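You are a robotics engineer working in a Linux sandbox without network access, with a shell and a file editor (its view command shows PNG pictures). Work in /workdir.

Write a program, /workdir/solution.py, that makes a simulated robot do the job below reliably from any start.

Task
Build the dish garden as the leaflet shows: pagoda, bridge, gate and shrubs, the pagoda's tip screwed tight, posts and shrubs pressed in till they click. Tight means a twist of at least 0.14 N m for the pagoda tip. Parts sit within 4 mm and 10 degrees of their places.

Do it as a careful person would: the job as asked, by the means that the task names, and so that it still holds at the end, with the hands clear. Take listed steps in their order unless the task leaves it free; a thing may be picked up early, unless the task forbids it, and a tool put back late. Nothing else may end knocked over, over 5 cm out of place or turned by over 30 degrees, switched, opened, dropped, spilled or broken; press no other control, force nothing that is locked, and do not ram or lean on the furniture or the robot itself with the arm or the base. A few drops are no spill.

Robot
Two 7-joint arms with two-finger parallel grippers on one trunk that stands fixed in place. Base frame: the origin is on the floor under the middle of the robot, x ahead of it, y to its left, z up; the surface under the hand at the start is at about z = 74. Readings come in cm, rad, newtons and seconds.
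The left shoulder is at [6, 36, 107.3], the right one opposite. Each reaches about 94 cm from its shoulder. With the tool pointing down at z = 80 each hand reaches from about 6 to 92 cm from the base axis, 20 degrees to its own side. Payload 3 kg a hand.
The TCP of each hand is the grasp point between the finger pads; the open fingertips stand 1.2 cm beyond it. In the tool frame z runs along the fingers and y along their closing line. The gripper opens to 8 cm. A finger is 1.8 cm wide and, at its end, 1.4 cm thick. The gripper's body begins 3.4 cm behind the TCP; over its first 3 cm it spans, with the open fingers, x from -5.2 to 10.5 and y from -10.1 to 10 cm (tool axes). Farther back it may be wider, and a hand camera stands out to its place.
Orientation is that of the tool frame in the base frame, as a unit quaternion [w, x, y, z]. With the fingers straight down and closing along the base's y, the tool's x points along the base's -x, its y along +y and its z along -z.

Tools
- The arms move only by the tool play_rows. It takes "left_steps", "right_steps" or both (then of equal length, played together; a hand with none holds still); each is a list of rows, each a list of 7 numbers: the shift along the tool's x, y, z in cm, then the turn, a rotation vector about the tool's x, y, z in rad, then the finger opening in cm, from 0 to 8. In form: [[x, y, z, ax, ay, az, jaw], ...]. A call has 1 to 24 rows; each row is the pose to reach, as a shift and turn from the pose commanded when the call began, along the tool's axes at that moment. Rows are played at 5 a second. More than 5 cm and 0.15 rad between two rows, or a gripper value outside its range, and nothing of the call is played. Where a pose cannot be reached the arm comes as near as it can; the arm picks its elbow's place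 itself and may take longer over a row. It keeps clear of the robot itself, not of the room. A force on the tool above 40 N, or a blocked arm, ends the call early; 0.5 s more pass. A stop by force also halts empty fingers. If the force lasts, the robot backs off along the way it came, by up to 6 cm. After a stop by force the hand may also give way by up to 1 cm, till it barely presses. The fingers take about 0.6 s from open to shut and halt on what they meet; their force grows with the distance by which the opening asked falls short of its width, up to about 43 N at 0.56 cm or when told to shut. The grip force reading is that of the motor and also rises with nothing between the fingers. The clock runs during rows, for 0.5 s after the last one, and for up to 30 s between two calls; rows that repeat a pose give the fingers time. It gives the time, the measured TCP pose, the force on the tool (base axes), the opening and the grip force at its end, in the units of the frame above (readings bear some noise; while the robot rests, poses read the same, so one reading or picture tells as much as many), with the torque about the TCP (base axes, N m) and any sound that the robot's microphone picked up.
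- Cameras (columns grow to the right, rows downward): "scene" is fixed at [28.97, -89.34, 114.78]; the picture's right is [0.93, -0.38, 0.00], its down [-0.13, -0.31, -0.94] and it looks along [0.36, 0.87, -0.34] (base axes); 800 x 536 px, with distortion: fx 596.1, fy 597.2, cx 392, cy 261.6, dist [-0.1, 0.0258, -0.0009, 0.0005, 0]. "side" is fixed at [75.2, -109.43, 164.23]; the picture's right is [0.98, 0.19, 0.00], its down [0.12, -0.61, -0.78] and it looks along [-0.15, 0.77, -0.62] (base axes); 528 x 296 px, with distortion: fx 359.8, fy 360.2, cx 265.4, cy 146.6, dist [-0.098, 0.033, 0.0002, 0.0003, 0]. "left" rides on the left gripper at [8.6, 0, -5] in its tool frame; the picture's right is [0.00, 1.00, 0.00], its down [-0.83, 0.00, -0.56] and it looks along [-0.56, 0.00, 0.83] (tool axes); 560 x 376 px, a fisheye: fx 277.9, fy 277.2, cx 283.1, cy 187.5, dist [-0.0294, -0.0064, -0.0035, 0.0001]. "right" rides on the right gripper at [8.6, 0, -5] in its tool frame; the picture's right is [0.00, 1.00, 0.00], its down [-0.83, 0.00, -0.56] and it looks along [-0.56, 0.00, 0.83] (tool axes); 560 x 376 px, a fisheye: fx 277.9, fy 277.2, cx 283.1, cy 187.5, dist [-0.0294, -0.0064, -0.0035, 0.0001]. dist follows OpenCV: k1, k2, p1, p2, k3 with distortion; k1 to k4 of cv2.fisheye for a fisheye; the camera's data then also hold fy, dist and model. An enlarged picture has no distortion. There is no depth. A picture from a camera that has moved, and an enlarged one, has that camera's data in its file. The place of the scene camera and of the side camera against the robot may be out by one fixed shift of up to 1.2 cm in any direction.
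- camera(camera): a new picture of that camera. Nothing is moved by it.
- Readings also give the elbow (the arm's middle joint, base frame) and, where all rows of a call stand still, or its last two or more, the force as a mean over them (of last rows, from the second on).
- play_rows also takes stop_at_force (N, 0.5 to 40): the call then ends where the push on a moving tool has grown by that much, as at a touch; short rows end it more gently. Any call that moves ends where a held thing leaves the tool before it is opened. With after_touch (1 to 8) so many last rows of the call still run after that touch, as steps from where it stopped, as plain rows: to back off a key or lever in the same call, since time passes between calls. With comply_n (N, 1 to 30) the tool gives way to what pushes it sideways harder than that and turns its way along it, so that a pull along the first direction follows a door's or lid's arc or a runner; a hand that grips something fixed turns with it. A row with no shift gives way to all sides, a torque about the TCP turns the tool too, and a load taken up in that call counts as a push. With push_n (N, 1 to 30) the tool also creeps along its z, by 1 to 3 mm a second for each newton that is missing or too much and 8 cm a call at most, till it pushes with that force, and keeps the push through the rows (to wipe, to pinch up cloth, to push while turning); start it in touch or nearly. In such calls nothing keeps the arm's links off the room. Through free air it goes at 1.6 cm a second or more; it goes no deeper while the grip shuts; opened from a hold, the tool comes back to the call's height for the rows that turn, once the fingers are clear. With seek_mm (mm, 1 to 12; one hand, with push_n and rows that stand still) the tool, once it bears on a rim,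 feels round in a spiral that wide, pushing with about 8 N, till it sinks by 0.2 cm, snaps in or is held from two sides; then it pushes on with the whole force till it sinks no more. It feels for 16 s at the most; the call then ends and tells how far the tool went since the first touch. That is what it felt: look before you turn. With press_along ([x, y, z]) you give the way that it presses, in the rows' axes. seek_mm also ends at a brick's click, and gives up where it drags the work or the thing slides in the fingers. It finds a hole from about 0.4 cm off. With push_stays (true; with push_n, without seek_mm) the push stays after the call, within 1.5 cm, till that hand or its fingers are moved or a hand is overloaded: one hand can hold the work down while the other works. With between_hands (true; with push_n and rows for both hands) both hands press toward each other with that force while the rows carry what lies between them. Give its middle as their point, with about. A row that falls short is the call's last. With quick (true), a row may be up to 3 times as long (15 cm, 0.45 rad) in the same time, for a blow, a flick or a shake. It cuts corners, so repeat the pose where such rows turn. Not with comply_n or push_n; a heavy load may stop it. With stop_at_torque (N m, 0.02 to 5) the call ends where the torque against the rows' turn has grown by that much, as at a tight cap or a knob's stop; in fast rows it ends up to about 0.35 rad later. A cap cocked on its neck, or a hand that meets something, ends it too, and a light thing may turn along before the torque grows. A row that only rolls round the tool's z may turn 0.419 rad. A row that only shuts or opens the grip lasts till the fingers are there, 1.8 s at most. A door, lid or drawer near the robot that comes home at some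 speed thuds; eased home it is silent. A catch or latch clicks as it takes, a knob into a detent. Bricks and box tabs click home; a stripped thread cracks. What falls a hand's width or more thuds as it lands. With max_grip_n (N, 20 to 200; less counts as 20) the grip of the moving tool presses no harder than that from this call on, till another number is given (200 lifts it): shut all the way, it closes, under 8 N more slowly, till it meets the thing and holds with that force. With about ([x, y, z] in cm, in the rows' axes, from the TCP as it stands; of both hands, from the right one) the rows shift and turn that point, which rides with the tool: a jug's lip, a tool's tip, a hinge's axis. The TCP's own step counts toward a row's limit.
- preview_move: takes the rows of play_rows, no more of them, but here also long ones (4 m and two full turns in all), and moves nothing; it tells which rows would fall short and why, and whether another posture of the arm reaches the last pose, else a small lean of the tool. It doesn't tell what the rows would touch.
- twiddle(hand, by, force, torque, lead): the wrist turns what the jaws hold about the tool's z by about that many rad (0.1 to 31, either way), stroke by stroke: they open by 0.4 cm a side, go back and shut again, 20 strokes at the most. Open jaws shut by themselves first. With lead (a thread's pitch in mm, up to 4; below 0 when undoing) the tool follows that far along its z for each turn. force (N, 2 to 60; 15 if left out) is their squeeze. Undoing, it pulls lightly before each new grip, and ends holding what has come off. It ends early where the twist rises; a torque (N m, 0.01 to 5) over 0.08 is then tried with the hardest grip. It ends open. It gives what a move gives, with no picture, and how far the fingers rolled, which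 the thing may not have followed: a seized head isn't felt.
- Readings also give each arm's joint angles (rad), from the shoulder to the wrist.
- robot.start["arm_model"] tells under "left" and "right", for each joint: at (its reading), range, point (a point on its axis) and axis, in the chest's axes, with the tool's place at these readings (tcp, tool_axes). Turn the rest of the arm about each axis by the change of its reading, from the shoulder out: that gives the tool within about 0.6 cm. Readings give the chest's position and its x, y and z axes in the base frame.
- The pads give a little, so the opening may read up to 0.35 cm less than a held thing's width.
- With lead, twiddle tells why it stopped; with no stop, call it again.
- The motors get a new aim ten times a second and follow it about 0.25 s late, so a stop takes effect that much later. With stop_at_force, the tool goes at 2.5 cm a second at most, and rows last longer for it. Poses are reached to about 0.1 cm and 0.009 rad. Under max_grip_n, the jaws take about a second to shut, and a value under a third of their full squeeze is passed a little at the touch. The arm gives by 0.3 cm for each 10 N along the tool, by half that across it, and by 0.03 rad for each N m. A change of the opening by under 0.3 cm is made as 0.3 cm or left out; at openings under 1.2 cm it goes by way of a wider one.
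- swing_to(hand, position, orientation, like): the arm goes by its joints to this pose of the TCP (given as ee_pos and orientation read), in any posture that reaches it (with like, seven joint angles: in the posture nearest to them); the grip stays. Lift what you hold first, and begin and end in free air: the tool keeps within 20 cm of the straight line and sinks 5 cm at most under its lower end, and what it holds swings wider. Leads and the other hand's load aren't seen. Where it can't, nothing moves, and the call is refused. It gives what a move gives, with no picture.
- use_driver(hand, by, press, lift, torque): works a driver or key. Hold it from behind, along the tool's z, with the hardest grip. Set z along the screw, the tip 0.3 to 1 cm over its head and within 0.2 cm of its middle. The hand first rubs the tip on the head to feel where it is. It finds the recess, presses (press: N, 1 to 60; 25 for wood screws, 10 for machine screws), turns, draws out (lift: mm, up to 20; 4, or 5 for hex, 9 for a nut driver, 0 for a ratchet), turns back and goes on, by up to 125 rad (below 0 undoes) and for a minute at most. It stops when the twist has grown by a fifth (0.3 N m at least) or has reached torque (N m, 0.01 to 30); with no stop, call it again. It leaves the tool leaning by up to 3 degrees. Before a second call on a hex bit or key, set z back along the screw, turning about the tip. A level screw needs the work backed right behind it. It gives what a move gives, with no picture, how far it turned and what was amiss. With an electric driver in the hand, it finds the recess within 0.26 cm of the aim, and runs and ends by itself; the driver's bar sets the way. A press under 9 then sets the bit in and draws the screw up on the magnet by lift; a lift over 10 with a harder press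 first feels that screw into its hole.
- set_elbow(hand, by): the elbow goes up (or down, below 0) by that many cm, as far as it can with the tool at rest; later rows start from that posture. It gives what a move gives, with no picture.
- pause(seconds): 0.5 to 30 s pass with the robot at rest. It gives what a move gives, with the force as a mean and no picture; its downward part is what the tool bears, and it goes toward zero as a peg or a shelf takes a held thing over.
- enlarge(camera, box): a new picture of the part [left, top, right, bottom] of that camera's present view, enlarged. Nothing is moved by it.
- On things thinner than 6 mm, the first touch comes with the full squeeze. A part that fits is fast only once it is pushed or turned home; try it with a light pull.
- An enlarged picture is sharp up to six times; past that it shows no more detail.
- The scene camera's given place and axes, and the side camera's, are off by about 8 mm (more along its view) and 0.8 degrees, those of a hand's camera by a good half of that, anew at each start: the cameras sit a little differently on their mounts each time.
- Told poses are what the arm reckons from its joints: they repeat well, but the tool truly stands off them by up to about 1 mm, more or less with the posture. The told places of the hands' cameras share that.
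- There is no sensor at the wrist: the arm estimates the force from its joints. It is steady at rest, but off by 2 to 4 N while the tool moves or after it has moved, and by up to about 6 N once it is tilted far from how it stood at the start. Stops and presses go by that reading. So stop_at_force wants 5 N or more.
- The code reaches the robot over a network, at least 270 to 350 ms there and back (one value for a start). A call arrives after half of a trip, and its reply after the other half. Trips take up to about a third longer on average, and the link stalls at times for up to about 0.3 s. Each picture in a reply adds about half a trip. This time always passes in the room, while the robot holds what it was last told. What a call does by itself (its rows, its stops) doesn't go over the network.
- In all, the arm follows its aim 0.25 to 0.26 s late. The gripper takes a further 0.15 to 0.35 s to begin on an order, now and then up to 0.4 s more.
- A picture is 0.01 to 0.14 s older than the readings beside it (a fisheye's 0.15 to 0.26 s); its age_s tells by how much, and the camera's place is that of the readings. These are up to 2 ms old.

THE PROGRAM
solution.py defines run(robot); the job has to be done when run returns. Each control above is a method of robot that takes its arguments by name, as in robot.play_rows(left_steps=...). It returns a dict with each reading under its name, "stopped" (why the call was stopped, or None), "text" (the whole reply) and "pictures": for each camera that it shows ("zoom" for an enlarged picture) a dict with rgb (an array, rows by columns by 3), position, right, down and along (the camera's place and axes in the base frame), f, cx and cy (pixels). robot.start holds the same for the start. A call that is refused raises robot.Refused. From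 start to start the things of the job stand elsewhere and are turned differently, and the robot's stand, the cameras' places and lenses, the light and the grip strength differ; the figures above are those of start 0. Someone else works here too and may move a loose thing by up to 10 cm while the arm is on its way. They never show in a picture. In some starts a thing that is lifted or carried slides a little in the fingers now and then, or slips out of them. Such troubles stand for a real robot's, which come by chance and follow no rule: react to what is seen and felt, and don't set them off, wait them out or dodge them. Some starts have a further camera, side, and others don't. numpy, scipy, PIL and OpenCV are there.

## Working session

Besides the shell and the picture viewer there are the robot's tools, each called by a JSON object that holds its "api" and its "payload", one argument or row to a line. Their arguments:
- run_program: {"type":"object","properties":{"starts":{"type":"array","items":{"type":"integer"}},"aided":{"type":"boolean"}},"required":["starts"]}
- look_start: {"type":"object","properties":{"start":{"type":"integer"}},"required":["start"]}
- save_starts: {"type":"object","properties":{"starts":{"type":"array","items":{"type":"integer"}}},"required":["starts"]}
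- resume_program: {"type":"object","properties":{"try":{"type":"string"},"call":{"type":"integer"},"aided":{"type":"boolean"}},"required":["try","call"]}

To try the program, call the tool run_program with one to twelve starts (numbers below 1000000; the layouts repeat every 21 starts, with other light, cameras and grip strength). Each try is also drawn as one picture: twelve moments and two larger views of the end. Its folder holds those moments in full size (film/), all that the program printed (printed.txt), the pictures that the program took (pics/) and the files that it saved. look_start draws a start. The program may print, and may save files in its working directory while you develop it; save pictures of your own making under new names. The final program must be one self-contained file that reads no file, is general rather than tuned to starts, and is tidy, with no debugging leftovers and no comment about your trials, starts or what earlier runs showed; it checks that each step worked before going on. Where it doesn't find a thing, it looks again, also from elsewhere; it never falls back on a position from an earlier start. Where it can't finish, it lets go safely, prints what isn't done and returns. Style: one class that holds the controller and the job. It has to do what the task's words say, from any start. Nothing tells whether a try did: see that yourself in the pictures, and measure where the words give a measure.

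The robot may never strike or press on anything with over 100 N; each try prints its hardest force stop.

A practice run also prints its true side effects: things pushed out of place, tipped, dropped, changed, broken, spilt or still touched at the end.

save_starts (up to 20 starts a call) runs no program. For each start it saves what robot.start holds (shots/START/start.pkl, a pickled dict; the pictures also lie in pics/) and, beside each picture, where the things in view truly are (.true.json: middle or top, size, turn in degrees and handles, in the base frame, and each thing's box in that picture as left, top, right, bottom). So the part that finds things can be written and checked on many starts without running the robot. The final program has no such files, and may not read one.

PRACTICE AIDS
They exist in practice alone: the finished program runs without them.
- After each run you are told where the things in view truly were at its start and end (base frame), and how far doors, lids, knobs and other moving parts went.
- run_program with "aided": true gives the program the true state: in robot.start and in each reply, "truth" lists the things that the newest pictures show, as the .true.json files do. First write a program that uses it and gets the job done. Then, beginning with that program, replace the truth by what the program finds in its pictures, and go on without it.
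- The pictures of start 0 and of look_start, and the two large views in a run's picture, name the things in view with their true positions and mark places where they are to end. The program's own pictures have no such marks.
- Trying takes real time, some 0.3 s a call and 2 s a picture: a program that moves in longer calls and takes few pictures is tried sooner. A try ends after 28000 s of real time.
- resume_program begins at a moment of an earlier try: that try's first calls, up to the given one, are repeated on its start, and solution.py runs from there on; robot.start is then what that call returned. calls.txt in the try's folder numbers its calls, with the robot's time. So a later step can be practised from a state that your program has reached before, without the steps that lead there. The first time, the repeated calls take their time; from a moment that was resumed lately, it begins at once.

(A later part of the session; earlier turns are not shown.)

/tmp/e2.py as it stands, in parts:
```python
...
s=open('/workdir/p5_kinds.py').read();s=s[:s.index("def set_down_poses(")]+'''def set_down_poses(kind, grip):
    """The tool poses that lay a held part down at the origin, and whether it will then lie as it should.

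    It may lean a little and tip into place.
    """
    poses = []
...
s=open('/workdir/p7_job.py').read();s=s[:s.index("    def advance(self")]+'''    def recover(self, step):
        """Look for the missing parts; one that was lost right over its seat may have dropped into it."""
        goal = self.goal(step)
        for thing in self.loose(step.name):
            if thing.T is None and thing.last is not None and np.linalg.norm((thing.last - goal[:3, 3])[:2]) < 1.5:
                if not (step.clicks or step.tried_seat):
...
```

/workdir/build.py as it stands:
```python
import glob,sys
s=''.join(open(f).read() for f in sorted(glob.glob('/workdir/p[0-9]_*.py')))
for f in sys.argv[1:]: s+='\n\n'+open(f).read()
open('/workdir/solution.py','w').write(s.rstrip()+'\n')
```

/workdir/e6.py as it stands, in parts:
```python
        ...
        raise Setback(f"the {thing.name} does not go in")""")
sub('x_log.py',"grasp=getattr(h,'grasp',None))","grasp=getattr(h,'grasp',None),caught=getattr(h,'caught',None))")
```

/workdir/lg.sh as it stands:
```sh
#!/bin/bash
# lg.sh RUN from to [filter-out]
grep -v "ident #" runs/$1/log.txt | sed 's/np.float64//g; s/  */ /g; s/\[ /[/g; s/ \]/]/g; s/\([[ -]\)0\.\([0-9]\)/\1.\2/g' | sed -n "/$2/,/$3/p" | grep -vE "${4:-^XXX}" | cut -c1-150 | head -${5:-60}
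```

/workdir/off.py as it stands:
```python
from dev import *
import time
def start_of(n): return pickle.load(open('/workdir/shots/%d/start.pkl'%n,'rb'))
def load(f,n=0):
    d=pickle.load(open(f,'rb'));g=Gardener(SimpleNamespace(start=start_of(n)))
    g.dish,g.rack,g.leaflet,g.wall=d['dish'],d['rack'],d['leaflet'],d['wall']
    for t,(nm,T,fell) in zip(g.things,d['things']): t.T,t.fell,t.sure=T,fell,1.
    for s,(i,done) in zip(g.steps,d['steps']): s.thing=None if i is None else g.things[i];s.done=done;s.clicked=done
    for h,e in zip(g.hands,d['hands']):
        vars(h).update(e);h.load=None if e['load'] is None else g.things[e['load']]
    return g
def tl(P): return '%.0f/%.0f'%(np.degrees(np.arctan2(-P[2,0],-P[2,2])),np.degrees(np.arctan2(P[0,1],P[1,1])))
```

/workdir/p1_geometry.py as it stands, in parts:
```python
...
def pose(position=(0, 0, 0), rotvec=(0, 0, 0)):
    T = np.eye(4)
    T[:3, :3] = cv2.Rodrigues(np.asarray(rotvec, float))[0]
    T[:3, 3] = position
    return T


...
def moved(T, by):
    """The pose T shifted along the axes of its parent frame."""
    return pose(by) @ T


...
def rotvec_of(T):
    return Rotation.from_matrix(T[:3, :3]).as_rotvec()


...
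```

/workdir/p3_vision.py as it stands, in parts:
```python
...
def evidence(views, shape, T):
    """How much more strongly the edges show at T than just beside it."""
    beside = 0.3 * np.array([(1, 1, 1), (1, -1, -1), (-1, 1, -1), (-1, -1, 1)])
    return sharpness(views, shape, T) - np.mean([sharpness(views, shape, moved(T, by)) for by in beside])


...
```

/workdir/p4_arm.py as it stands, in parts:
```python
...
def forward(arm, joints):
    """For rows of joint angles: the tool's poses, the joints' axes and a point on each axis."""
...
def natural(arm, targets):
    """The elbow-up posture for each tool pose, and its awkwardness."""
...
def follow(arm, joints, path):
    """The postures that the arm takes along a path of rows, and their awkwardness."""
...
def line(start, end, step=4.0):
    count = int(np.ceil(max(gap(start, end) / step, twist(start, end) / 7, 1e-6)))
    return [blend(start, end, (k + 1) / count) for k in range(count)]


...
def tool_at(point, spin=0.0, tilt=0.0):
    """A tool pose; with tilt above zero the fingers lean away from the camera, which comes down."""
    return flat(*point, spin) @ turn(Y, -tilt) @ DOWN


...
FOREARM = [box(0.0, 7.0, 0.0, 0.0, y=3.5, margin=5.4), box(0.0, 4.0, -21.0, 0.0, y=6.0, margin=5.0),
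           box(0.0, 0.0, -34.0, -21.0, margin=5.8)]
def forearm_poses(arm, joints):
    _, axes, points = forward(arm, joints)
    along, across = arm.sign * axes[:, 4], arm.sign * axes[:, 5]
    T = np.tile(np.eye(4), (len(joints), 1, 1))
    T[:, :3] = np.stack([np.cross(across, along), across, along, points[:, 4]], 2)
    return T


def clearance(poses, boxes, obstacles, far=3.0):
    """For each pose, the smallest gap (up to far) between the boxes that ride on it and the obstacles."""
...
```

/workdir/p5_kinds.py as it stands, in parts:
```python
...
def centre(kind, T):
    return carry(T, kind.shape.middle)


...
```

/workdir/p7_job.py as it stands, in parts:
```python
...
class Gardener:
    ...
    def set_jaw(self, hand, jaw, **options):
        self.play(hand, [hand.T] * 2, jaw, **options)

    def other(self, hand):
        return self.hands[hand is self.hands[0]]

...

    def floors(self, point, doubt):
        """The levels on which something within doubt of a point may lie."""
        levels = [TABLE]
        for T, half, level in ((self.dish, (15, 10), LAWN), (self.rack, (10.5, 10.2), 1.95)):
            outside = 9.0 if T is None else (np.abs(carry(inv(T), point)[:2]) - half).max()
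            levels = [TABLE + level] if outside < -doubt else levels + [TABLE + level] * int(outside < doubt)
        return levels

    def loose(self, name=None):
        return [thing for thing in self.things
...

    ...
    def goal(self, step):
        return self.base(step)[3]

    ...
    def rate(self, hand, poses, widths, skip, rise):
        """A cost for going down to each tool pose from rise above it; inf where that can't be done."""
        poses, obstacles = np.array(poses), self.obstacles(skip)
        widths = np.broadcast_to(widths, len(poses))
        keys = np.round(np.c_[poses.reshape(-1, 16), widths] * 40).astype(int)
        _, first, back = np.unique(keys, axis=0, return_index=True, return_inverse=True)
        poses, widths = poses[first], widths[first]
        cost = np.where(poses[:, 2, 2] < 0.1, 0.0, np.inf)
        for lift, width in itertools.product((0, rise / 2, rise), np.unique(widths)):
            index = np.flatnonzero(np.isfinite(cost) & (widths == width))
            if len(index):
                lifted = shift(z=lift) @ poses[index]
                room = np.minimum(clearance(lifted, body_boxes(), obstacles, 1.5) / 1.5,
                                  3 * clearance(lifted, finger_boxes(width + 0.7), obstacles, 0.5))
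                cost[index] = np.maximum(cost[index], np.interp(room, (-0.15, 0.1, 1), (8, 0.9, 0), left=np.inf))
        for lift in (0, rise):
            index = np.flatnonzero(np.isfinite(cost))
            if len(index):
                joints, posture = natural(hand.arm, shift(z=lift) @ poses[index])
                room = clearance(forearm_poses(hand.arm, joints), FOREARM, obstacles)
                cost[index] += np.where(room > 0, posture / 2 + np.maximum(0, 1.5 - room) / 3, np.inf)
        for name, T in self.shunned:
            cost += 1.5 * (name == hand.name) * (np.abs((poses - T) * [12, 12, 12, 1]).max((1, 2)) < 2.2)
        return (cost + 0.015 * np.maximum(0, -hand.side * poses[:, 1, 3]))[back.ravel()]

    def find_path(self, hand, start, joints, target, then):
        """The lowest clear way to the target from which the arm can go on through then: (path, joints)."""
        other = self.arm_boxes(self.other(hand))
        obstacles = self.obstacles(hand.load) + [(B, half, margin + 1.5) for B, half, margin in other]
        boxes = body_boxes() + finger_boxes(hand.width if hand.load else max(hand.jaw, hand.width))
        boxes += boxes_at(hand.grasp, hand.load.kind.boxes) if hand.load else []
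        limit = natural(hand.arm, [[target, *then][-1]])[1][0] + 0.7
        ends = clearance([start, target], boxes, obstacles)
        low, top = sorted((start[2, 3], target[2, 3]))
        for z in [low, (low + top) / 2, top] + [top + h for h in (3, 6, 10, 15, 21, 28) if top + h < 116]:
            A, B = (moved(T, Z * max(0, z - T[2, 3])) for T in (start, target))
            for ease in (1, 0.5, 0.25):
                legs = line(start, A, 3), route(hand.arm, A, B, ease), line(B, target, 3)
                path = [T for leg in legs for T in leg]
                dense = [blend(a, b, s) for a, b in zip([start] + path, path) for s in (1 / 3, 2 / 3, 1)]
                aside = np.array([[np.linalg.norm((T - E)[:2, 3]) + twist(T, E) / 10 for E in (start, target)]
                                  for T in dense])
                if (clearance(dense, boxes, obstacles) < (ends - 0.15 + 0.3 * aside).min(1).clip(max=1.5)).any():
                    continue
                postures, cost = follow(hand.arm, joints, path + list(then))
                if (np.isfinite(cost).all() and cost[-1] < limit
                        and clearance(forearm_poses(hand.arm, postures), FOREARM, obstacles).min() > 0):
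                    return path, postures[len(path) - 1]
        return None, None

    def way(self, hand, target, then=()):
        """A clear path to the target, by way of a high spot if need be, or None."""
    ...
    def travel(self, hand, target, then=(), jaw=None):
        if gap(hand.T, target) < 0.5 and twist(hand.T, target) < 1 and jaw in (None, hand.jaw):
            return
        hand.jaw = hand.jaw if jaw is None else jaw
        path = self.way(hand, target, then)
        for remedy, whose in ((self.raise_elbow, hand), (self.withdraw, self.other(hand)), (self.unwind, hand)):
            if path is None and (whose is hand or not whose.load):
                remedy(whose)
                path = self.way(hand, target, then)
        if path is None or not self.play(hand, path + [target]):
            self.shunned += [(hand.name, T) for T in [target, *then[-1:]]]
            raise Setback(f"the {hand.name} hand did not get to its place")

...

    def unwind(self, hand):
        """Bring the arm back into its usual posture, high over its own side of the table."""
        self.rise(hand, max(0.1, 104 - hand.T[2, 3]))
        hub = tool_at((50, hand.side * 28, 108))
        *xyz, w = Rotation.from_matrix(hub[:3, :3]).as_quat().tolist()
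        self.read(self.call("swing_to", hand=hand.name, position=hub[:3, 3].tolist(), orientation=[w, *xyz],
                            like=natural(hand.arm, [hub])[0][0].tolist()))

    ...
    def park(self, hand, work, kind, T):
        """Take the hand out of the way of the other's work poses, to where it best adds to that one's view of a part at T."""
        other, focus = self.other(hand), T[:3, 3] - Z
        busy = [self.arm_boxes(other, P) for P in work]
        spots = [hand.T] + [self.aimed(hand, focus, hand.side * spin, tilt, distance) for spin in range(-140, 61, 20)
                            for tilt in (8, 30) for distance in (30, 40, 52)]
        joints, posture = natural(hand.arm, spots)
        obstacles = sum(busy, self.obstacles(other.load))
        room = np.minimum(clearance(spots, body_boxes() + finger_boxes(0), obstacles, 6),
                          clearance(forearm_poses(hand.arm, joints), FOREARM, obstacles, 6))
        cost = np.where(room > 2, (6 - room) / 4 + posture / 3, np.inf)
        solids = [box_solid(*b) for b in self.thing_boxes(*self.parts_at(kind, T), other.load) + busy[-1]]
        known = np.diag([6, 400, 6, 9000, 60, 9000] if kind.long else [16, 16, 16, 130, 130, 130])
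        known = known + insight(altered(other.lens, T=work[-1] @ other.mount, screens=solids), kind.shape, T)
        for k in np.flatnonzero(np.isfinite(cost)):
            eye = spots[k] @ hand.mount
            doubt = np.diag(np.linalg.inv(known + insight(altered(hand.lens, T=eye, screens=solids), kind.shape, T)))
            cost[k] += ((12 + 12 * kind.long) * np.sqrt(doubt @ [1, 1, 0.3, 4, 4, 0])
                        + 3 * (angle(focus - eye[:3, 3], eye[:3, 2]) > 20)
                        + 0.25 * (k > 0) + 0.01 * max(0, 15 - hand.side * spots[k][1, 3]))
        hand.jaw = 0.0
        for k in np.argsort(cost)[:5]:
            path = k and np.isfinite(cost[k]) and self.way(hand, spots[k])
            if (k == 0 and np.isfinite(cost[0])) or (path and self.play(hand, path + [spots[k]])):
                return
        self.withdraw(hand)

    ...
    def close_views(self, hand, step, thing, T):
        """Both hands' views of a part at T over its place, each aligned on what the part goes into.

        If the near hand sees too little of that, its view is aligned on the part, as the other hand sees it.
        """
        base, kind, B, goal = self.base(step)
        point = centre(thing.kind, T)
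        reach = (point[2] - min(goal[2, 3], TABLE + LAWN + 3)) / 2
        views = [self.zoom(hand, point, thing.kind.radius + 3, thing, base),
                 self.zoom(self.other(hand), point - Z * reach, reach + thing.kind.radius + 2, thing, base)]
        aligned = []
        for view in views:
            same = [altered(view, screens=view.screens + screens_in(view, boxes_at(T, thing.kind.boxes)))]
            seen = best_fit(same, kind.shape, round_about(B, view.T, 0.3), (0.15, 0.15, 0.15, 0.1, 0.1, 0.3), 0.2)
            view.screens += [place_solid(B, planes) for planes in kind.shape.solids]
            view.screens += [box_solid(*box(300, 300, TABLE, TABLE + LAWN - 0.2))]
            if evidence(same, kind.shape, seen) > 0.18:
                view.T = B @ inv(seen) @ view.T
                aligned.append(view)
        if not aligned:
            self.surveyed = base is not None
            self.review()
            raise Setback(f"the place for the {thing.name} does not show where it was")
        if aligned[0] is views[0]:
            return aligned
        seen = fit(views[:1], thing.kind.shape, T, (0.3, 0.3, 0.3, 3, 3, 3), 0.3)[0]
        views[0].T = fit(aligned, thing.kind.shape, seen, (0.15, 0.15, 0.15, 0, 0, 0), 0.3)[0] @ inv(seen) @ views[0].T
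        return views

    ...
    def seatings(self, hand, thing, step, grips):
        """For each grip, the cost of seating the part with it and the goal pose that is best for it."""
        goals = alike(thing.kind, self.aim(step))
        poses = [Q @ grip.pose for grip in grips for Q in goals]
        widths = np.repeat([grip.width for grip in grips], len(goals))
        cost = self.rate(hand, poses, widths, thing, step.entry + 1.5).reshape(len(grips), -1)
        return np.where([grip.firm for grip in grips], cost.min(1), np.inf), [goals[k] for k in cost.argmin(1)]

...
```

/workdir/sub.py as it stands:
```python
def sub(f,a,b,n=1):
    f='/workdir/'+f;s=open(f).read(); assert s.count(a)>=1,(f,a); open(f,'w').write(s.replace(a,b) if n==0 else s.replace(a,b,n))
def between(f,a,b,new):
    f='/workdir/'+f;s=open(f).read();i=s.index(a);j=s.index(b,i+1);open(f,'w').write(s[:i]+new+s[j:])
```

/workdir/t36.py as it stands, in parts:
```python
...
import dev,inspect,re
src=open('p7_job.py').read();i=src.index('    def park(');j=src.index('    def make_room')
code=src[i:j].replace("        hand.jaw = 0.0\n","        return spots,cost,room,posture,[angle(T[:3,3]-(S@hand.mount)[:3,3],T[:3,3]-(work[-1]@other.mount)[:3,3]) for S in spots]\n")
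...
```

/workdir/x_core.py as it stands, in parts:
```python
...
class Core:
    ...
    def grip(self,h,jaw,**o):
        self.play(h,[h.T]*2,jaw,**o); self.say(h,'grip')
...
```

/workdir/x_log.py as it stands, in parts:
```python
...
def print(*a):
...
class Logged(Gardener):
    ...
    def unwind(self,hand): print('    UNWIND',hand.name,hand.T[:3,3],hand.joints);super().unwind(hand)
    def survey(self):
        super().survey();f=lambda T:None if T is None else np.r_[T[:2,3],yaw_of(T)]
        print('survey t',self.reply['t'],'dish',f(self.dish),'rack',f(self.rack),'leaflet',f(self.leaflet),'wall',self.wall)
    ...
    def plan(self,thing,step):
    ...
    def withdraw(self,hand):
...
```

```bash
cd /workdir && grep -h -A9 "^#.* set_elbow" runs/038*/text.txt | grep -c set_elbow; cat > e7.py <<'E'
from sub import *
J='p7_job.py'
sub(J,"""    def floors(self, point, doubt):""",'''    def arm_room(self, hand, joints, obstacles, far=3.0):
        """For each posture, the forearm's gap to the obstacles, or the elbow's to the wall."""
        elbow = forward(hand.arm, joints)[2][:, 3]
        return np.minimum(clearance(forearm_poses(hand.arm, joints), FOREARM, obstacles, far),
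                          2 * (self.wall - 13 - elbow[:, 1]))

    def floors(self, point, doubt):''')
sub(J,"room = clearance(forearm_poses(hand.arm, joints), FOREARM, obstacles)\n","room = self.arm_room(hand, joints, obstacles)\n")
sub(J,"""                if (np.isfinite(cost).all() and cost[-1] < limit
                        and clearance(forearm_poses(hand.arm, postures), FOREARM, obstacles).min() > 0):""",
"""                if np.isfinite(cost).all() and cost[-1] < limit and self.arm_room(hand, postures, obstacles).min() > 0:""")
sub(J,"""                          clearance(forearm_poses(hand.arm, joints), FOREARM, obstacles, 6))""","""                          self.arm_room(hand, joints, obstacles, 6))""")
between(J,"""        path = self.way(hand, target, then)
        for remedy, whose""","""        if path is None or not self.play(hand, path + [target]):""","""        other, path = self.other(hand), self.way(hand, target, then)
        for remedy in (lambda: self.raise_elbow(hand), lambda: other.load or self.withdraw(other),
                       lambda: self.turn_ahead(hand, target), lambda: self.unwind(hand)):
            if path is None:
                remedy()
                path = self.way(hand, target, then)
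""")
sub(J,"""    def unwind(self, hand):""",'''    def turn_ahead(self, hand, target):
        """Turn the hand as the target wants it, in free air; the elbow drifts aside in a long turn, and is raised again."""
        self.play(hand, self.way(hand, pose((52, hand.side * 20, 106), rotvec_of(target))) or [])
        self.raise_elbow(hand)

    def unwind(self, hand):''')
sub(J,"""        cost = self.rate(hand, poses, widths, thing, step.entry + 1.5).reshape(len(grips), -1)
""","""        blind = (poses @ hand.mount)[:, 2, 3] < goals[0][2, 3] + step.entry
        cost = (self.rate(hand, poses, widths, thing, step.entry + 1.5) + 1.2 * blind).reshape(len(grips), -1)
""")
sub(J,"            if evidence(same, kind.shape, seen) > 0.18:","            if evidence(same, kind.shape, seen) > 0.18 and view.T[2, 3] > goal[2, 3] + step.entry:")
sub('x_log.py',"    def survey(self):","    def turn_ahead(self,hand,t): print('    TURN AHEAD',hand.name,hand.T[:3,3],hand.joints);super().turn_ahead(hand,t)\n    def survey(self):")
E
python3 e7.py; cat > fake.py <<'E'
from off import *
class Fake(Gardener):
    log=True
    def play(self,hand,poses,jaw=None,**k):
        if len(poses):
            hand.T=poses[-1];hand.joints=follow(hand.arm,hand.joints,poses)[0][-1]
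            if hand.load: hand.load.T=hand.T@hand.grasp
            if self.log: print('   play',hand.name,len(poses),hand.T[:3,3],hand.joints)
        return True
    def raise_elbow(self,hand):
        if abs(hand.joints[2])>.3: print('   elbow');hand.joints=natural(hand.arm,[hand.T])[0][0]
    def unwind(self,hand): print('   unwind');hand.T=tool_at((50,hand.side*28,108));hand.joints=natural(hand.arm,[hand.T])[0][0]
E
cat > t37.py <<'E'
from fake import *
for f in ('038_start54/s0396','038_start54/s0435','038_start45/s0313','038_start45/s0316'):
    g=load('runs/%s_adv.pk'%f);g.__class__=Fake;step=next(s for s in g.steps if not s.done)
    held=[h.load for h in g.hands if h.load]
    p,th=min([(g.plan(t,step),t) for t in held or g.loose(step.name)],key=lambda p:p[0].cost)
    P=p.T if held else th.T@p.grip.approach;above=moved(P,Z*4.5);print(f,p.cost,p.then,P[:3,3],tl(P));t0=time.time()
    try: g.travel(p.hand,above,line(above,P));print('  ok',forward(p.hand.arm,p.hand.joints[None])[2][0,3],time.time()-t0)
    except Setback as e: print(e)
E
python3 t37.py
```

```text
2
038_start54/s0396 3.308844347818044 rest [54.409 45.16  76.544] 32/145
   play left 44 [54.409 45.16  81.044] [-0.536  0.596  0.336  1.954 -0.096  1.193 -2.629]
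  ok [ 28.157  46.043 129.092] 0.682610034942627
038_start54/s0435 3.349357430284071 rest [73.345 45.299 75.893] -0/-177
   play left 53 [73.345 45.299 80.393] [-0.493  0.814  0.408  1.65  -0.429  0.768 -3.087]
  ok [ 32.348  46.483 123.497] 1.3507823944091797
038_start45/s0313 3.268796331619217 rest [ 48.311 -20.83   75.75 ] 9/-30
   play right 6 [ 42. -54. 110.] [-0.823 -0.495  0.321  2.467  0.165  1.153 -0.605]
   play left 37 [ 48.311 -20.83   80.25 ] [ 1.222  0.872 -0.32   1.521  0.115  0.778  1.456]
  ok [ 18.422   9.412 121.623] 3.9445877075195312
038_start45/s0316 3.2761430994535976 rest [ 42.311 -20.83   75.75 ] 9/-30
   play right 6 [ 42. -54. 110.] [-0.823 -0.495  0.321  2.467  0.165  1.153 -0.605]
   play left 8 [ 52.  20. 106.] [ 0.107 -0.221  0.256  2.369 -0.096  0.891  0.942]
   unwind
   play left 28 [ 42.311 -20.83   80.25 ] [ 0.86   0.765  0.192  1.671 -0.435  0.762  1.848]
  ok [ 22.885  13.968 124.499] 8.231641292572021
```

```bash
cd /workdir && python3 - <<'E'
from sub import *
sub('p7_job.py',"""        \"\"\"For each posture, the forearm's gap to the obstacles, or the elbow's to the wall.\"\"\"
        elbow = forward(hand.arm, joints)[2][:, 3]
        return np.minimum(clearance(forearm_poses(hand.arm, joints), FOREARM, obstacles, far),
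                          2 * (self.wall - 13 - elbow[:, 1]))""","""        \"\"\"For each posture, the forearm's gap to the obstacles, or the elbow's to the wall, which it may drift toward.\"\"\"
        elbow = forward(hand.arm, joints)[2][:, 3, 1] + 5 * np.abs(joints[:, 2])
        return np.minimum(clearance(forearm_poses(hand.arm, joints), FOREARM, obstacles, far), 2 * (self.wall - 13 - elbow))""")
E
sed -i "s/,'038_start45\/s0313','038_start45\/s0316'//" t37.py; python3 t37.py; cat > x_drop.py <<'E'
class Dropper(Logged):
    """Drops each listed part once, somewhere on its way to the seat."""
    todo=None
    def seat(self,hand,step,P):
        if self.todo is None:
            self.rng=np.random.default_rng(int(abs(self.robot.start['left_ee_pos'][0])*1000)+SEED)
            self.todo=[s for s in self.steps if self.rng.random()<CHANCE.get(s.name,.3)]
        if any(s is step for s in self.todo):
            self.todo=[s for s in self.todo if s is not step]
            above=moved(P,Z*(step.entry+1.5));path=self.way(hand,above,line(above,P))
            if path:
                self.play(hand,path[:max(1,int(len(path)*self.rng.uniform(.25,.95)))])
                print('  DROP #%d'%self.n,step.name,centre(hand.load.kind,hand.load.T));hand.jaw=min(8,hand.width+1.5)
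                self.set_jaw(hand,hand.jaw);self.set_jaw(hand,0.0);self.play(hand,[hand.T]*8)
        super().seat(hand,step,P)
SEED=0;CHANCE={'railing':.6,'post':.4,'lintel':.7,'deck':.6}
E
python3 build.py x_log.py x_drop.py
```

```text
038_start54/s0396 3.308844347818044 rest [54.409 45.16  76.544] 32/145
   play left 53 [54.409 45.16  81.044] [-0.438  0.58   0.232  1.955 -0.035  1.19  -2.674]
  ok [ 28.546  44.494 129.347] 1.0999057292938232
038_start54/s0435 3.349357430284071 rest [73.345 45.299 75.893] -0/-177
   play left 57 [73.345 45.299 80.393] [-0.423  0.793  0.326  1.655 -0.342  0.749 -3.136]
  ok [ 32.601  45.122 123.9  ] 1.5366442203521729
```

```bash
cd /workdir && python3 build.py x_log.py && python3 -c "import solution"
```

```text
(no output)
```

{"api": "run_program", "payload": {
  "starts": [63,64,65,77,66,67,74,75],
  "aided": true
}}

```text
start 63: the program ran to its end; ended at 1273 s after 504 calls; force stops 0; side effects: none; picture: runs/039_start63/film.png
truly, at the start (base frame, cm): garden dish middle [68.6, -2.3, 82.4], turned -91.0 degrees; pagoda plinth middle [64.4, -32.6, 75.7], turned 146.0 degrees; large roof middle [90.1, -35.1, 75.0], turned 176.0 degrees; large storey middle [75.7, -33.7, 74.9], turned -83.0 degrees; medium roof middle [45.0, -28.3, 74.9], turned -12.0 degrees; small storey middle [40.7, -6.8, 74.8], turned -167.0 degrees; small roof middle [69.0, -45.3, 74.8], turned -165.0 degrees; bridge railing middle [67.4, 39.1, 78.0], turned -97.0 degrees; bridge railing middle [66.0, 28.2, 78.0], turned -97.0 degrees; bridge deck middle [47.7, -20.8, 75.2], turned 177.0 degrees; gate lintel middle [49.7, -0.1, 74.7], turned 164.0 degrees; pagoda tip middle [72.2, -23.3, 75.1], turned 1.0 degrees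; gate post middle [60.3, 38.5, 79.2], turned 83.0 degrees; gate post middle [59.5, 32.5, 79.2], turned 83.0 degrees; green shrub middle [90.1, 25.0, 75.9], turned 106.0 degrees; red shrub middle [56.6, 41.1, 76.3], turned -148.0 degrees
truly, at the end (base frame, cm): garden dish middle [68.6, -2.4, 82.4], turned -91.0 degrees; pagoda plinth middle [72.4, -10.9, 78.9], turned -91.0 degrees; large roof middle [72.4, -11.0, 81.6], turned 89.0 degrees; large storey middle [72.4, -11.0, 83.6], turned 88.0 degrees; medium roof middle [72.4, -11.0, 85.4], turned 89.0 degrees; small storey middle [72.4, -11.0, 87.2], turned -91.0 degrees; small roof middle [72.4, -10.9, 88.8], turned 178.0 degrees; bridge railing middle [63.5, -1.3, 80.2], turned -91.0 degrees; bridge railing middle [66.9, -1.3, 80.2], turned 89.0 degrees; bridge deck middle [65.2, -1.3, 78.4], turned -91.0 degrees; gate lintel middle [65.3, 7.7, 84.5], turned -91.0 degrees; pagoda tip middle [72.4, -11.0, 91.5], turned -62.0 degrees; gate post middle [68.4, 7.6, 80.5], turned 30.0 degrees; gate post middle [62.2, 7.8, 80.5], turned 44.0 degrees; green shrub middle [62.8, -13.1, 79.1], turned 104.0 degrees; red shrub middle [74.4, -0.5, 79.1], turned -30.0 degrees
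The dish garden is built.
END t 1273.0 calls 504 real 1335

start 64: the program ran to its end; ended at 1250 s after 506 calls; force stops 0; side effects: none; picture: runs/039_start64/film.png
truly, at the start (base frame, cm): garden dish middle [69.0, -2.8, 82.4], turned -89.0 degrees; pagoda plinth middle [78.0, -35.0, 75.7], turned -6.0 degrees; large roof middle [68.3, -28.0, 75.0], turned 139.0 degrees; large storey middle [77.9, -43.6, 74.9], turned 61.0 degrees; medium roof middle [60.0, -53.1, 74.9], turned -151.0 degrees; small storey middle [65.4, -41.1, 74.8], turned 113.0 degrees; small roof middle [82.7, -54.6, 74.8], turned 101.0 degrees; bridge railing middle [74.5, 33.0, 78.0], turned -90.0 degrees; bridge railing middle [74.5, 22.0, 78.0], turned -90.0 degrees; bridge deck middle [47.0, -22.8, 75.2], turned -139.0 degrees; gate lintel middle [49.0, 4.8, 74.7], turned -50.0 degrees; pagoda tip middle [44.2, -4.3, 75.1], turned 42.0 degrees; gate post middle [67.5, 31.5, 79.2], turned 90.0 degrees; gate post middle [67.5, 25.5, 79.2], turned 90.0 degrees; green shrub middle [86.3, 45.5, 75.9], turned -161.0 degrees; red shrub middle [54.3, 20.5, 75.9], turned -49.0 degrees
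truly, at the end (base frame, cm): garden dish middle [69.0, -2.8, 82.4], turned -89.0 degrees; pagoda plinth middle [73.0, -11.3, 78.9], turned -179.0 degrees; large roof middle [73.0, -11.3, 81.6], turned -89.0 degrees; large storey middle [73.0, -11.3, 83.6], turned -89.0 degrees; medium roof middle [73.0, -11.3, 85.4], turned 0.0 degrees; small storey middle [73.0, -11.3, 87.2], turned -179.0 degrees; small roof middle [73.0, -11.3, 88.8], turned -89.0 degrees; bridge railing middle [63.8, -1.9, 80.2], turned -90.0 degrees; bridge railing middle [67.1, -1.9, 80.2], turned -90.0 degrees; bridge deck middle [65.4, -1.9, 78.4], turned -90.0 degrees; gate lintel middle [65.4, 7.1, 84.5], turned -90.0 degrees; pagoda tip middle [73.1, -11.3, 91.5], turned -81.0 degrees; gate post middle [62.3, 7.1, 80.5], turned -134.0 degrees; gate post middle [68.5, 7.2, 80.5], turned 105.0 degrees; green shrub middle [74.9, 7.2, 79.1], turned 0.0 degrees; red shrub middle [74.7, -0.8, 79.1], turned -14.0 degrees
Trying again: the railing slipped out of the fingers.
Trying again: the lintel is no longer where it was.
The dish garden is built.
END t 1250.3 calls 506 real 1267

start 65: the program ran to its end; ended at 1475 s after 568 calls; force stops 0; side effects: none; picture: runs/039_start65/film.png
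truly, at the start (base frame, cm): garden dish middle [71.0, 2.0, 82.4], turned -90.0 degrees; pagoda plinth middle [76.1, -21.5, 75.7], turned -169.0 degrees; large roof middle [40.0, -13.3, 75.0], turned -158.0 degrees; large storey middle [56.2, -19.8, 74.9], turned -44.0 degrees; medium roof middle [51.1, -5.9, 74.9], turned -145.0 degrees; small storey middle [69.8, -30.4, 74.8], turned 38.0 degrees; small roof middle [87.6, -31.2, 74.8], turned -106.0 degrees; bridge railing middle [74.5, 38.0, 78.0], turned -90.0 degrees; bridge railing middle [74.5, 27.0, 78.0], turned -90.0 degrees; bridge deck middle [56.5, 32.8, 75.2], turned 74.0 degrees; gate lintel middle [51.5, 15.2, 74.7], turned -8.0 degrees; pagoda tip middle [65.7, -16.4, 75.1], turned -164.0 degrees; gate post middle [67.5, 36.5, 79.2], turned 90.0 degrees; gate post middle [67.5, 30.5, 79.2], turned 90.0 degrees; green shrub middle [66.6, 50.2, 75.9], turned -24.0 degrees; red shrub middle [89.5, 28.6, 75.9], turned 172.0 degrees
truly, at the end (base frame, cm): garden dish middle [71.0, 2.0, 82.4], turned -90.0 degrees; pagoda plinth middle [75.0, -6.5, 78.9], turned 180.0 degrees; large roof middle [75.1, -6.4, 81.6], turned 90.0 degrees; large storey middle [75.0, -6.4, 83.6], turned -180.0 degrees; medium roof middle [75.0, -6.5, 85.4], turned 0.0 degrees; small storey middle [75.0, -6.5, 87.2], turned -90.0 degrees; small roof middle [75.0, -6.5, 88.8], turned -90.0 degrees; bridge railing middle [65.8, 3.1, 80.2], turned -90.0 degrees; bridge railing middle [69.3, 3.0, 80.2], turned 90.0 degrees; bridge deck middle [67.5, 3.0, 78.4], turned -90.0 degrees; gate lintel middle [67.5, 12.0, 84.5], turned -90.0 degrees; pagoda tip middle [75.0, -6.5, 91.5], turned 74.0 degrees; gate post middle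 [64.4, 12.0, 80.5], turned 44.0 degrees; gate post middle [70.6, 12.0, 80.5], turned -106.0 degrees; green shrub middle [77.0, 12.0, 79.1], turned 15.0 degrees; red shrub middle [76.8, 4.0, 79.1], turned -15.0 degrees
Trying again: the railing slipped out of the fingers.
Trying again: the green shrub is no longer where it was.
The dish garden is built.
END t 1474.9 calls 568 real 1596

start 77: the program ran to its end; ended at 1051 s after 418 calls; force stops 0; side effects: none; picture: runs/039_start77/film.png
truly, at the start (base frame, cm): garden dish middle [72.4, -9.1, 82.4], turned -92.0 degrees; pagoda plinth middle [76.4, -37.5, 75.7], turned 4.0 degrees; large roof middle [84.2, -39.5, 75.0], turned -20.0 degrees; large storey middle [56.1, -42.2, 74.9], turned -129.0 degrees; medium roof middle [49.0, -31.2, 74.9], turned -161.0 degrees; small storey middle [59.3, -30.8, 74.8], turned 177.0 degrees; small roof middle [68.4, -54.9, 74.8], turned 131.0 degrees; bridge railing middle [74.5, 28.0, 78.0], turned -90.0 degrees; bridge railing middle [74.5, 17.0, 78.0], turned -90.0 degrees; bridge deck middle [44.9, -13.2, 75.2], turned -167.0 degrees; gate lintel middle [49.0, 27.5, 74.7], turned 173.0 degrees; pagoda tip middle [53.7, -22.1, 75.1], turned -176.0 degrees; gate post middle [67.5, 26.5, 79.2], turned 90.0 degrees; gate post middle [67.5, 20.5, 79.2], turned 90.0 degrees; green shrub middle [85.8, 32.6, 76.3], turned 98.0 degrees; red shrub middle [64.7, 40.0, 75.9], turned -122.0 degrees
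truly, at the end (base frame, cm): garden dish middle [72.4, -9.2, 82.4], turned -92.0 degrees; pagoda plinth middle [76.1, -17.9, 78.9], turned 179.0 degrees; large roof middle [76.0, -17.8, 81.6], turned 178.0 degrees; large storey middle [76.1, -17.8, 83.6], turned -2.0 degrees; medium roof middle [76.1, -17.8, 85.4], turned -92.0 degrees; small storey middle [76.1, -17.8, 87.2], turned 87.0 degrees; small roof middle [76.1, -17.8, 88.8], turned 170.0 degrees; bridge railing middle [67.2, -8.0, 80.2], turned -92.0 degrees; bridge railing middle [70.6, -8.0, 80.2], turned 88.0 degrees; bridge deck middle [68.9, -8.0, 78.4], turned -92.0 degrees; gate lintel middle [49.0, 27.5, 74.7], turned 173.0 degrees; pagoda tip middle [76.1, -17.8, 91.5], turned -125.0 degrees; gate post middle [67.5, 26.5, 79.2], turned 90.0 degrees; gate post middle [67.5, 20.5, 79.2], turned 90.0 degrees; green shrub middle [85.8, 32.6, 76.3], turned 98.0 degrees; red shrub middle [78.2, -7.4, 79.1], turned 26.0 degrees
Trying again: the deck is no longer where it was.
Trace debug abort at red shrub
END t 1050.8 calls 418 real 1076

start 66: the program ran to its end; ended at 2043 s after 853 calls; force stops 0; side effects: none; picture: runs/039_start66/film.png
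truly, at the start (base frame, cm): garden dish middle [60.0, 1.0, 82.4], turned 178.0 degrees; pagoda plinth middle [91.5, -28.4, 75.7], turned -115.0 degrees; large roof middle [82.7, -40.3, 75.0], turned -90.0 degrees; large storey middle [64.4, -14.4, 74.9], turned 123.0 degrees; medium roof middle [73.6, -25.5, 74.9], turned -20.0 degrees; small storey middle [65.7, -26.9, 74.8], turned -104.0 degrees; small roof middle [52.0, -19.4, 74.8], turned -61.0 degrees; bridge railing middle [76.4, 41.1, 78.0], turned -68.0 degrees; bridge railing middle [80.4, 30.9, 78.0], turned -68.0 degrees; bridge deck middle [53.9, -31.0, 75.2], turned 88.0 degrees; gate lintel middle [51.4, 24.6, 74.7], turned -126.0 degrees; pagoda tip middle [73.7, -13.7, 75.1], turned -178.0 degrees; gate post middle [70.4, 37.2, 79.2], turned 112.0 degrees; gate post middle [72.6, 31.6, 79.2], turned 112.0 degrees; green shrub middle [53.1, 37.4, 75.9], turned -67.0 degrees; red shrub middle [71.8, 24.3, 76.3], turned -81.0 degrees
truly, at the end (base frame, cm): garden dish middle [60.0, 1.0, 82.4], turned 178.0 degrees; pagoda plinth middle [51.4, -2.6, 78.9], turned -2.0 degrees; large roof middle [51.3, -2.6, 81.6], turned 178.0 degrees; large storey middle [51.4, -2.7, 83.6], turned 177.0 degrees; medium roof middle [51.3, -2.7, 85.4], turned -93.0 degrees; small storey middle [51.3, -2.6, 87.2], turned -92.0 degrees; small roof middle [51.4, -2.6, 88.8], turned -93.0 degrees; bridge railing middle [61.2, 6.3, 80.2], turned 177.0 degrees; bridge railing middle [61.1, 2.9, 80.2], turned -3.0 degrees; bridge deck middle [61.3, 4.5, 78.4], turned -2.0 degrees; gate lintel middle [70.1, 4.1, 84.5], turned 178.0 degrees; pagoda tip middle [51.4, -2.6, 91.5], turned 79.0 degrees; gate post middle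 [70.3, 7.2, 80.5], turned 142.0 degrees; gate post middle [70.0, 1.0, 80.5], turned 102.0 degrees; green shrub middle [69.8, -5.4, 79.1], turned -137.0 degrees; red shrub middle [61.8, -4.9, 79.1], turned -122.0 degrees
Trying again: the large storey slipped out of the fingers.
Trying again: the green shrub needs another grip.
Trying again: the right hand did not get to its place.
Trying again: the post slipped out of the fingers.
Trying again: the post can't be found.
Trying again: the post can't be found.
Trying again: the post can't be found.
Trying again: the post can't be found.
The dish garden is built.
END t 2043.2 calls 853 real 1883

start 67: the program ran to its end; ended at 1305 s after 533 calls; force stops 0; side effects: none; picture: runs/039_start67/film.png
truly, at the start (base frame, cm): garden dish middle [68.5, 3.6, 82.4], turned -83.0 degrees; pagoda plinth middle [52.6, -37.5, 75.7], turned -32.0 degrees; large roof middle [78.6, -25.4, 75.0], turned 115.0 degrees; large storey middle [51.8, -23.2, 74.9], turned -42.0 degrees; medium roof middle [67.8, -29.5, 74.9], turned -96.0 degrees; small storey middle [57.6, -21.0, 74.8], turned 0.0 degrees; small roof middle [72.3, -37.8, 74.8], turned 148.0 degrees; bridge railing middle [71.9, 41.1, 78.0], turned -81.0 degrees; bridge railing middle [73.5, 30.2, 78.0], turned -81.0 degrees; bridge deck middle [49.3, -9.2, 75.2], turned -83.0 degrees; gate lintel middle [42.7, 3.5, 74.7], turned 3.0 degrees; pagoda tip middle [91.0, -27.0, 75.1], turned -90.0 degrees; gate post middle [65.2, 38.5, 79.2], turned 99.0 degrees; gate post middle [66.1, 32.6, 79.2], turned 99.0 degrees; green shrub middle [48.5, 23.2, 75.9], turned 164.0 degrees; red shrub middle [94.3, 29.2, 75.9], turned -16.0 degrees
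truly, at the end (base frame, cm): garden dish middle [68.5, 3.6, 82.4], turned -83.0 degrees; pagoda plinth middle [73.5, -4.4, 78.9], turned -83.0 degrees; large roof middle [73.5, -4.4, 81.6], turned -83.0 degrees; large storey middle [73.5, -4.4, 83.6], turned -83.0 degrees; medium roof middle [73.5, -4.4, 85.4], turned -173.0 degrees; small storey middle [73.5, -4.4, 87.2], turned 97.0 degrees; small roof middle [73.5, -4.4, 88.8], turned 7.0 degrees; bridge railing middle [63.1, 3.9, 80.2], turned -83.0 degrees; bridge railing middle [66.5, 4.4, 80.2], turned 97.0 degrees; bridge deck middle [64.8, 4.2, 78.4], turned -83.0 degrees; gate lintel middle [63.8, 13.1, 84.5], turned 97.0 degrees; pagoda tip middle [73.5, -4.4, 91.5], turned -163.0 degrees; gate post middle [60.8, 12.7, 80.5], turned -128.0 degrees; gate post middle [66.9, 13.4, 80.5], turned 113.0 degrees; green shrub middle [73.3, 14.2, 79.1], turned -38.0 degrees; red shrub middle [74.0, 6.3, 79.1], turned -74.0 degrees
Trying again: the medium roof slipped out of the fingers.
Trying again: the tip slipped out of the fingers.
Trying again: the red shrub slipped out of the fingers.
The dish garden is built.
END t 1304.5 calls 533 real 1330

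start 74: the program ran to its end; ended at 1311 s after 521 calls; force stops 0; side effects: none; picture: runs/039_start74/film.png
truly, at the start (base frame, cm): garden dish middle [76.4, -1.1, 82.4], turned 98.0 degrees; pagoda plinth middle [55.0, -43.3, 75.7], turned -153.0 degrees; large roof middle [83.6, -23.9, 75.0], turned -177.0 degrees; large storey middle [80.1, -33.1, 74.9], turned -90.0 degrees; medium roof middle [71.7, -22.4, 74.9], turned -129.0 degrees; small storey middle [64.8, -21.8, 74.8], turned 8.0 degrees; small roof middle [90.2, -34.8, 74.8], turned 37.0 degrees; bridge railing middle [87.8, 33.6, 78.0], turned -91.0 degrees; bridge railing middle [87.7, 22.6, 78.0], turned -91.0 degrees; bridge deck middle [51.7, -22.9, 75.2], turned -130.0 degrees; gate lintel middle [50.1, -10.8, 74.7], turned -42.0 degrees; pagoda tip middle [59.7, -5.0, 75.1], turned -139.0 degrees; gate post middle [80.8, 32.2, 79.2], turned 89.0 degrees; gate post middle [80.7, 26.2, 79.2], turned 89.0 degrees; green shrub middle [83.4, 39.5, 76.3], turned 170.0 degrees; red shrub middle [70.0, 33.7, 75.9], turned 169.0 degrees
truly, at the end (base frame, cm): garden dish middle [76.4, -1.1, 82.4], turned 98.0 degrees; pagoda plinth middle [71.2, 6.7, 78.9], turned 97.0 degrees; large roof middle [71.2, 6.7, 81.6], turned 98.0 degrees; large storey middle [71.2, 6.7, 83.6], turned -82.0 degrees; medium roof middle [71.2, 6.7, 85.4], turned -172.0 degrees; small storey middle [71.2, 6.7, 87.2], turned -172.0 degrees; small roof middle [71.2, 6.7, 88.8], turned 8.0 degrees; bridge railing middle [78.1, -1.7, 80.2], turned -82.0 degrees; bridge railing middle [81.6, -1.3, 80.2], turned -82.0 degrees; bridge deck middle [79.9, -1.5, 78.4], turned 98.0 degrees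; gate lintel middle [81.2, -10.6, 84.5], turned 98.0 degrees; pagoda tip middle [71.2, 6.7, 91.5], turned -125.0 degrees; gate post middle [84.3, -10.1, 80.5], turned 170.0 degrees; gate post middle [78.2, -11.0, 80.5], turned -36.0 degrees; green shrub middle [80.3, 10.4, 79.1], turned -6.0 degrees; red shrub middle [70.9, -3.9, 79.1], turned 113.0 degrees
The dish garden is built.
END t 1310.7 calls 521 real 1361

start 75: the program ran to its end; ended at 1338 s after 550 calls; force stops 0; side effects: none; picture: runs/039_start75/film.png
truly, at the start (base frame, cm): garden dish middle [68.5, -4.8, 82.4], turned -92.0 degrees; pagoda plinth middle [63.8, -47.0, 75.7], turned 167.0 degrees; large roof middle [74.3, -52.9, 75.0], turned 132.0 degrees; large storey middle [47.9, -12.6, 74.9], turned 19.0 degrees; medium roof middle [88.8, -40.5, 74.9], turned 8.0 degrees; small storey middle [71.0, -38.1, 74.8], turned 156.0 degrees; small roof middle [57.4, -25.5, 74.8], turned 112.0 degrees; bridge railing middle [74.5, 33.0, 78.0], turned -90.0 degrees; bridge railing middle [74.5, 22.0, 78.0], turned -90.0 degrees; bridge deck middle [48.0, -2.0, 75.2], turned -140.0 degrees; gate lintel middle [47.6, 16.7, 74.7], turned -167.0 degrees; pagoda tip middle [47.5, -36.1, 75.1], turned 169.0 degrees; gate post middle [67.5, 31.5, 79.2], turned 90.0 degrees; gate post middle [67.5, 25.5, 79.2], turned 90.0 degrees; green shrub middle [74.5, 45.0, 75.9], turned -94.0 degrees; red shrub middle [91.3, 17.6, 75.9], turned -174.0 degrees
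truly, at the end (base frame, cm): garden dish middle [68.6, -4.8, 82.4], turned -92.0 degrees; pagoda plinth middle [72.2, -13.4, 78.9], turned -92.0 degrees; large roof middle [72.2, -13.4, 81.6], turned -2.0 degrees; large storey middle [72.3, -13.5, 83.6], turned 88.0 degrees; medium roof middle [72.2, -13.4, 85.4], turned -92.0 degrees; small storey middle [72.2, -13.4, 87.2], turned -92.0 degrees; small roof middle [72.3, -13.4, 88.8], turned 178.0 degrees; bridge railing middle [63.3, -3.7, 80.2], turned -92.0 degrees; bridge railing middle [66.7, -3.8, 80.2], turned 88.0 degrees; bridge deck middle [65.0, -3.7, 78.4], turned -92.0 degrees; gate lintel middle [65.5, 5.3, 84.5], turned -92.0 degrees; pagoda tip middle [72.2, -13.4, 91.5], turned -81.0 degrees; gate post middle [62.4, 5.5, 80.5], turned 44.0 degrees; gate post middle [68.6, 5.2, 80.5], turned 88.0 degrees; green shrub middle [75.0, 5.0, 79.1], turned 13.0 degrees; red shrub middle [74.4, -3.0, 79.1], turned -52.0 degrees
Trying again: the medium roof slipped out of the fingers.
Trying again: the small storey is no longer where it was.
The dish garden is built.
END t 1337.5 calls 550 real 1322
```

```bash
cd /workdir; ./lg.sh 039_start77 "== .*red shrub" "END" "TRUTH|reg |withdraw|confirm|held" 24;  ./lg.sh 039_start66 "== .*post" "== .*lintel" "reg |withdraw" 60
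```

```text
== #304 t773 red shrub plan 5.67 left w4.0 0/-178 rest -0/30 [47.62 -1.07 75.89] 1.9s
 plan 5.34 left w4.5 0/-178 rest -1/29 [47.58 -1.12 75.71] .6s
== #319 t814 red shrub plan 3.12 left w4.0 -48/29 seat 42/62 4.1s
 plan 6.27 left w4.5 -48/29 rest -45/30 [47.64 4.95 75.91] 1.2s
== #333 t849 red shrub plan 2.56 left w4.0 -48/30 seat 40/62 5.2s
 plan 7.27 left w4.5 -48/30 rest -45/30 [47.64 7.92 75.86] 2.0s
== #346 t879 red shrub plan 2.66 left w4.0 -48/30 seat 39/62 3.1s
 plan 8.27 left w4.6 -48/30 rest -45/30 [38.64 13.95 75.89] .9s
== #359 t909 red shrub plan 2.67 left w4.0 -48/30 seat 39/62 4.5s
 plan 9.27 left w4.5 -48/31 rest -45/31 [50.66 4.96 75.93] 1.1s
== #372 t939 red shrub plan 2.63 left w4.0 -48/30 seat 40/62 3.4s
 plan 10.27 left w4.5 -48/30 rest -45/30 [47.61 7.98 76.04] .9s
== #385 t968 red shrub plan 2.63 left w4.0 -48/30 seat 40/62 7.3s
 plan 11.27 left w4.5 -48/30 rest -45/30 [38.63 13.93 75.95] 1.0s
== #398 t999 red shrub plan 2.60 left w4.0 -48/30 seat 40/62 4.3s
 plan 7.95 left w4.5 -48/30 seat 42/62 1.6s
 lower left .19 [.02 -.04] calls 2 F [.5 1.9 1.9]
 #416 l [78.34 -7.37 80.49] F [5.3 -.7 -1.7] w 4.52 | | snap
 press True calls 2 [-.01 -.06 -.15]
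Trace debug abort at red shrub
END t 1050.8 calls 418 real 1076
== #447 t1172 post plan .00 left w1.5 -0/68 seat -0/137 .5s
== #447 t1172 post plan .00 left w1.5 0/68 seat -0/122 .5s
 TURN AHEAD left [23.36 6.87 96.45] [1.22 -.54 -.06 2.95 -.85 .7 1.82]
 UNWIND left [23.36 6.87 96.45] [1.22 -.54 -.06 2.95 -.85 .7 1.82]
 #452 l [50.02 27.99 107.98] F [-3.5 .5 2.6] w 3.5 | | 
 confirm #454 post .99 d [-.15 -.19 0.] .7
 TRUTH #458 gate post [70.2 37. 83.2] 111.0 0
 held #459 True l .68 w 1.5 d(tool) [.02 -.1 -.12] [-.28 .18 -0.]
 plan .00 left w1.5 -0/68 seat 0/-57 .1s
 #460 r [49.04 -45.27 105.77] F [-.8 -1.2 .6] w .0 | the held thing left the tool; the commanded pose | 
 LOSE #460 post [70.19 37.04 83.44]
Trying again: the post slipped out of the fingers.
 find_parts #499 [('post', False)]
== #499 t1294 post plan .00 left w1.5 -0/68 seat -0/137 .5s
 confirm #502 post 1.00 d [-.16 -.17 0.] .4
 TRUTH #505 gate post [72.4 31.5 79.3] 111.0 0
 TRUTH #506 gate post [72.4 31.5 83.3] 111.0 0
 held #507 True l .69 w 1.5 d(tool) [.09 -.05 -.15] [-.22 -.37 0.]
 plan .00 left w1.5 0/68 seat -0/78 .0s
 TRUTH #508 gate post [70.1 1. 83.] 102.0 1
 held #510 True l .60 r .53 w 1.5 d(tool) [.03 .02 .01] [.04 .47 -0.]
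 lower left .15 [.02 -.03] calls 2 F [-3.5 -.3 2.4]
 #519 l [70.1 .81 81.98] F [1.4 -2.9 0.] w 1.5 | | snap
 press True calls 3 [.02 -.01 -.13]
 TRUTH #520 gate post [70. 1. 80.5] 102.0 0
 check #523 True ev .54 fill .97 .96 [.01 -.01 .01] .2
 find_parts #562 [('post', False)]
Trying again: the post can't be found.
calib 8 share .99 [59.98 .96 74.] 177.76 [array([.11, -.04, .4 , -.13, .03, -.19]), array([-.16, -.17, .51, .29, -.25, -.08])]
 confirm #591 post .04 d [-.56 -1.13 -0.] 18.0
 reident post .00
 confirm #592 post .03 d [-.08 .18 0.] 12.0
 reident post .00
survey t 1492.3 dish [59.98 .96 177.76] rack [78.73 36.06 111.86] leaflet [85.33 -.92 -90.18] wall 64.5
 find_parts #632 [('post', False)]
Trying again: the post can't be found.
calib 8 share .99 [59.97 .94 74.] 177.72 [array([.12, -.03, .4 , -.14, .02, -.16]), array([-.17, -.2 , .53, .25, -.24, -.05])]
 confirm #661 post .03 d [-.75 -1.04 -0.] 18.0
 reident post .00
 confirm #662 post .03 d [-.05 .13 0.] 18.0
 reident post .00
survey t 1638.3 dish [59.97 .94 177.72] rack [78.74 36.05 111.81] leaflet [85.32 -1. -90.07] wall 64.5
 find_parts #701 [('post', False)]
Trying again: the post can't be found.
calib 8 share .99 [59.97 .96 74.] 177.80 [array([.11, -.04, .39, -.13, .05, -.23]), array([-.2 , -.18, .52, .29, -.17, -.1])]
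 confirm #730 post .04 d [-.56 -1.14 -0.] 18.0
 reident post .00
 confirm #731 post .03 d [-.23 .2 -0.] 6.0
 reident post .00
survey t 1780.0 dish [59.97 .96 177.8] rack [78.73 36.07 111.9] leaflet [85.44 -1.38 -89.5] wall 64.5
 find_parts #770 [('post', False)]
Trying again: the post can't be found.
calib 8 share .99 [59.97 .97 74.] 177.79 [array([.1 , -.07, .39, -.17, .05, -.22]), array([-.17, -.19, .52, .24, -.22, -.09])]
 confirm #799 post .99 d [-.79 -1.35 0.] 12.1
survey t 1922.7 dish [59.97 .97 177.79] rack [78.57 36.34 -119.72] leaflet [85.3 -1.23 -89.27] wall 64.5
== #799 t1923 post plan .00 left w1.5 -0/108 seat -0/107 .4s
 confirm #801 post 1.00 d [0. -.08 0.] .2
 held #806 True l .69 w 1.5 d(tool) [-0. -.05 -.09] [-.06 -.18 0.]
 plan .00 left w1.5 0/108 seat -0/47 .0s
 TRUTH #807 gate post [70.3 7.4 83.2] 140.0 0
```

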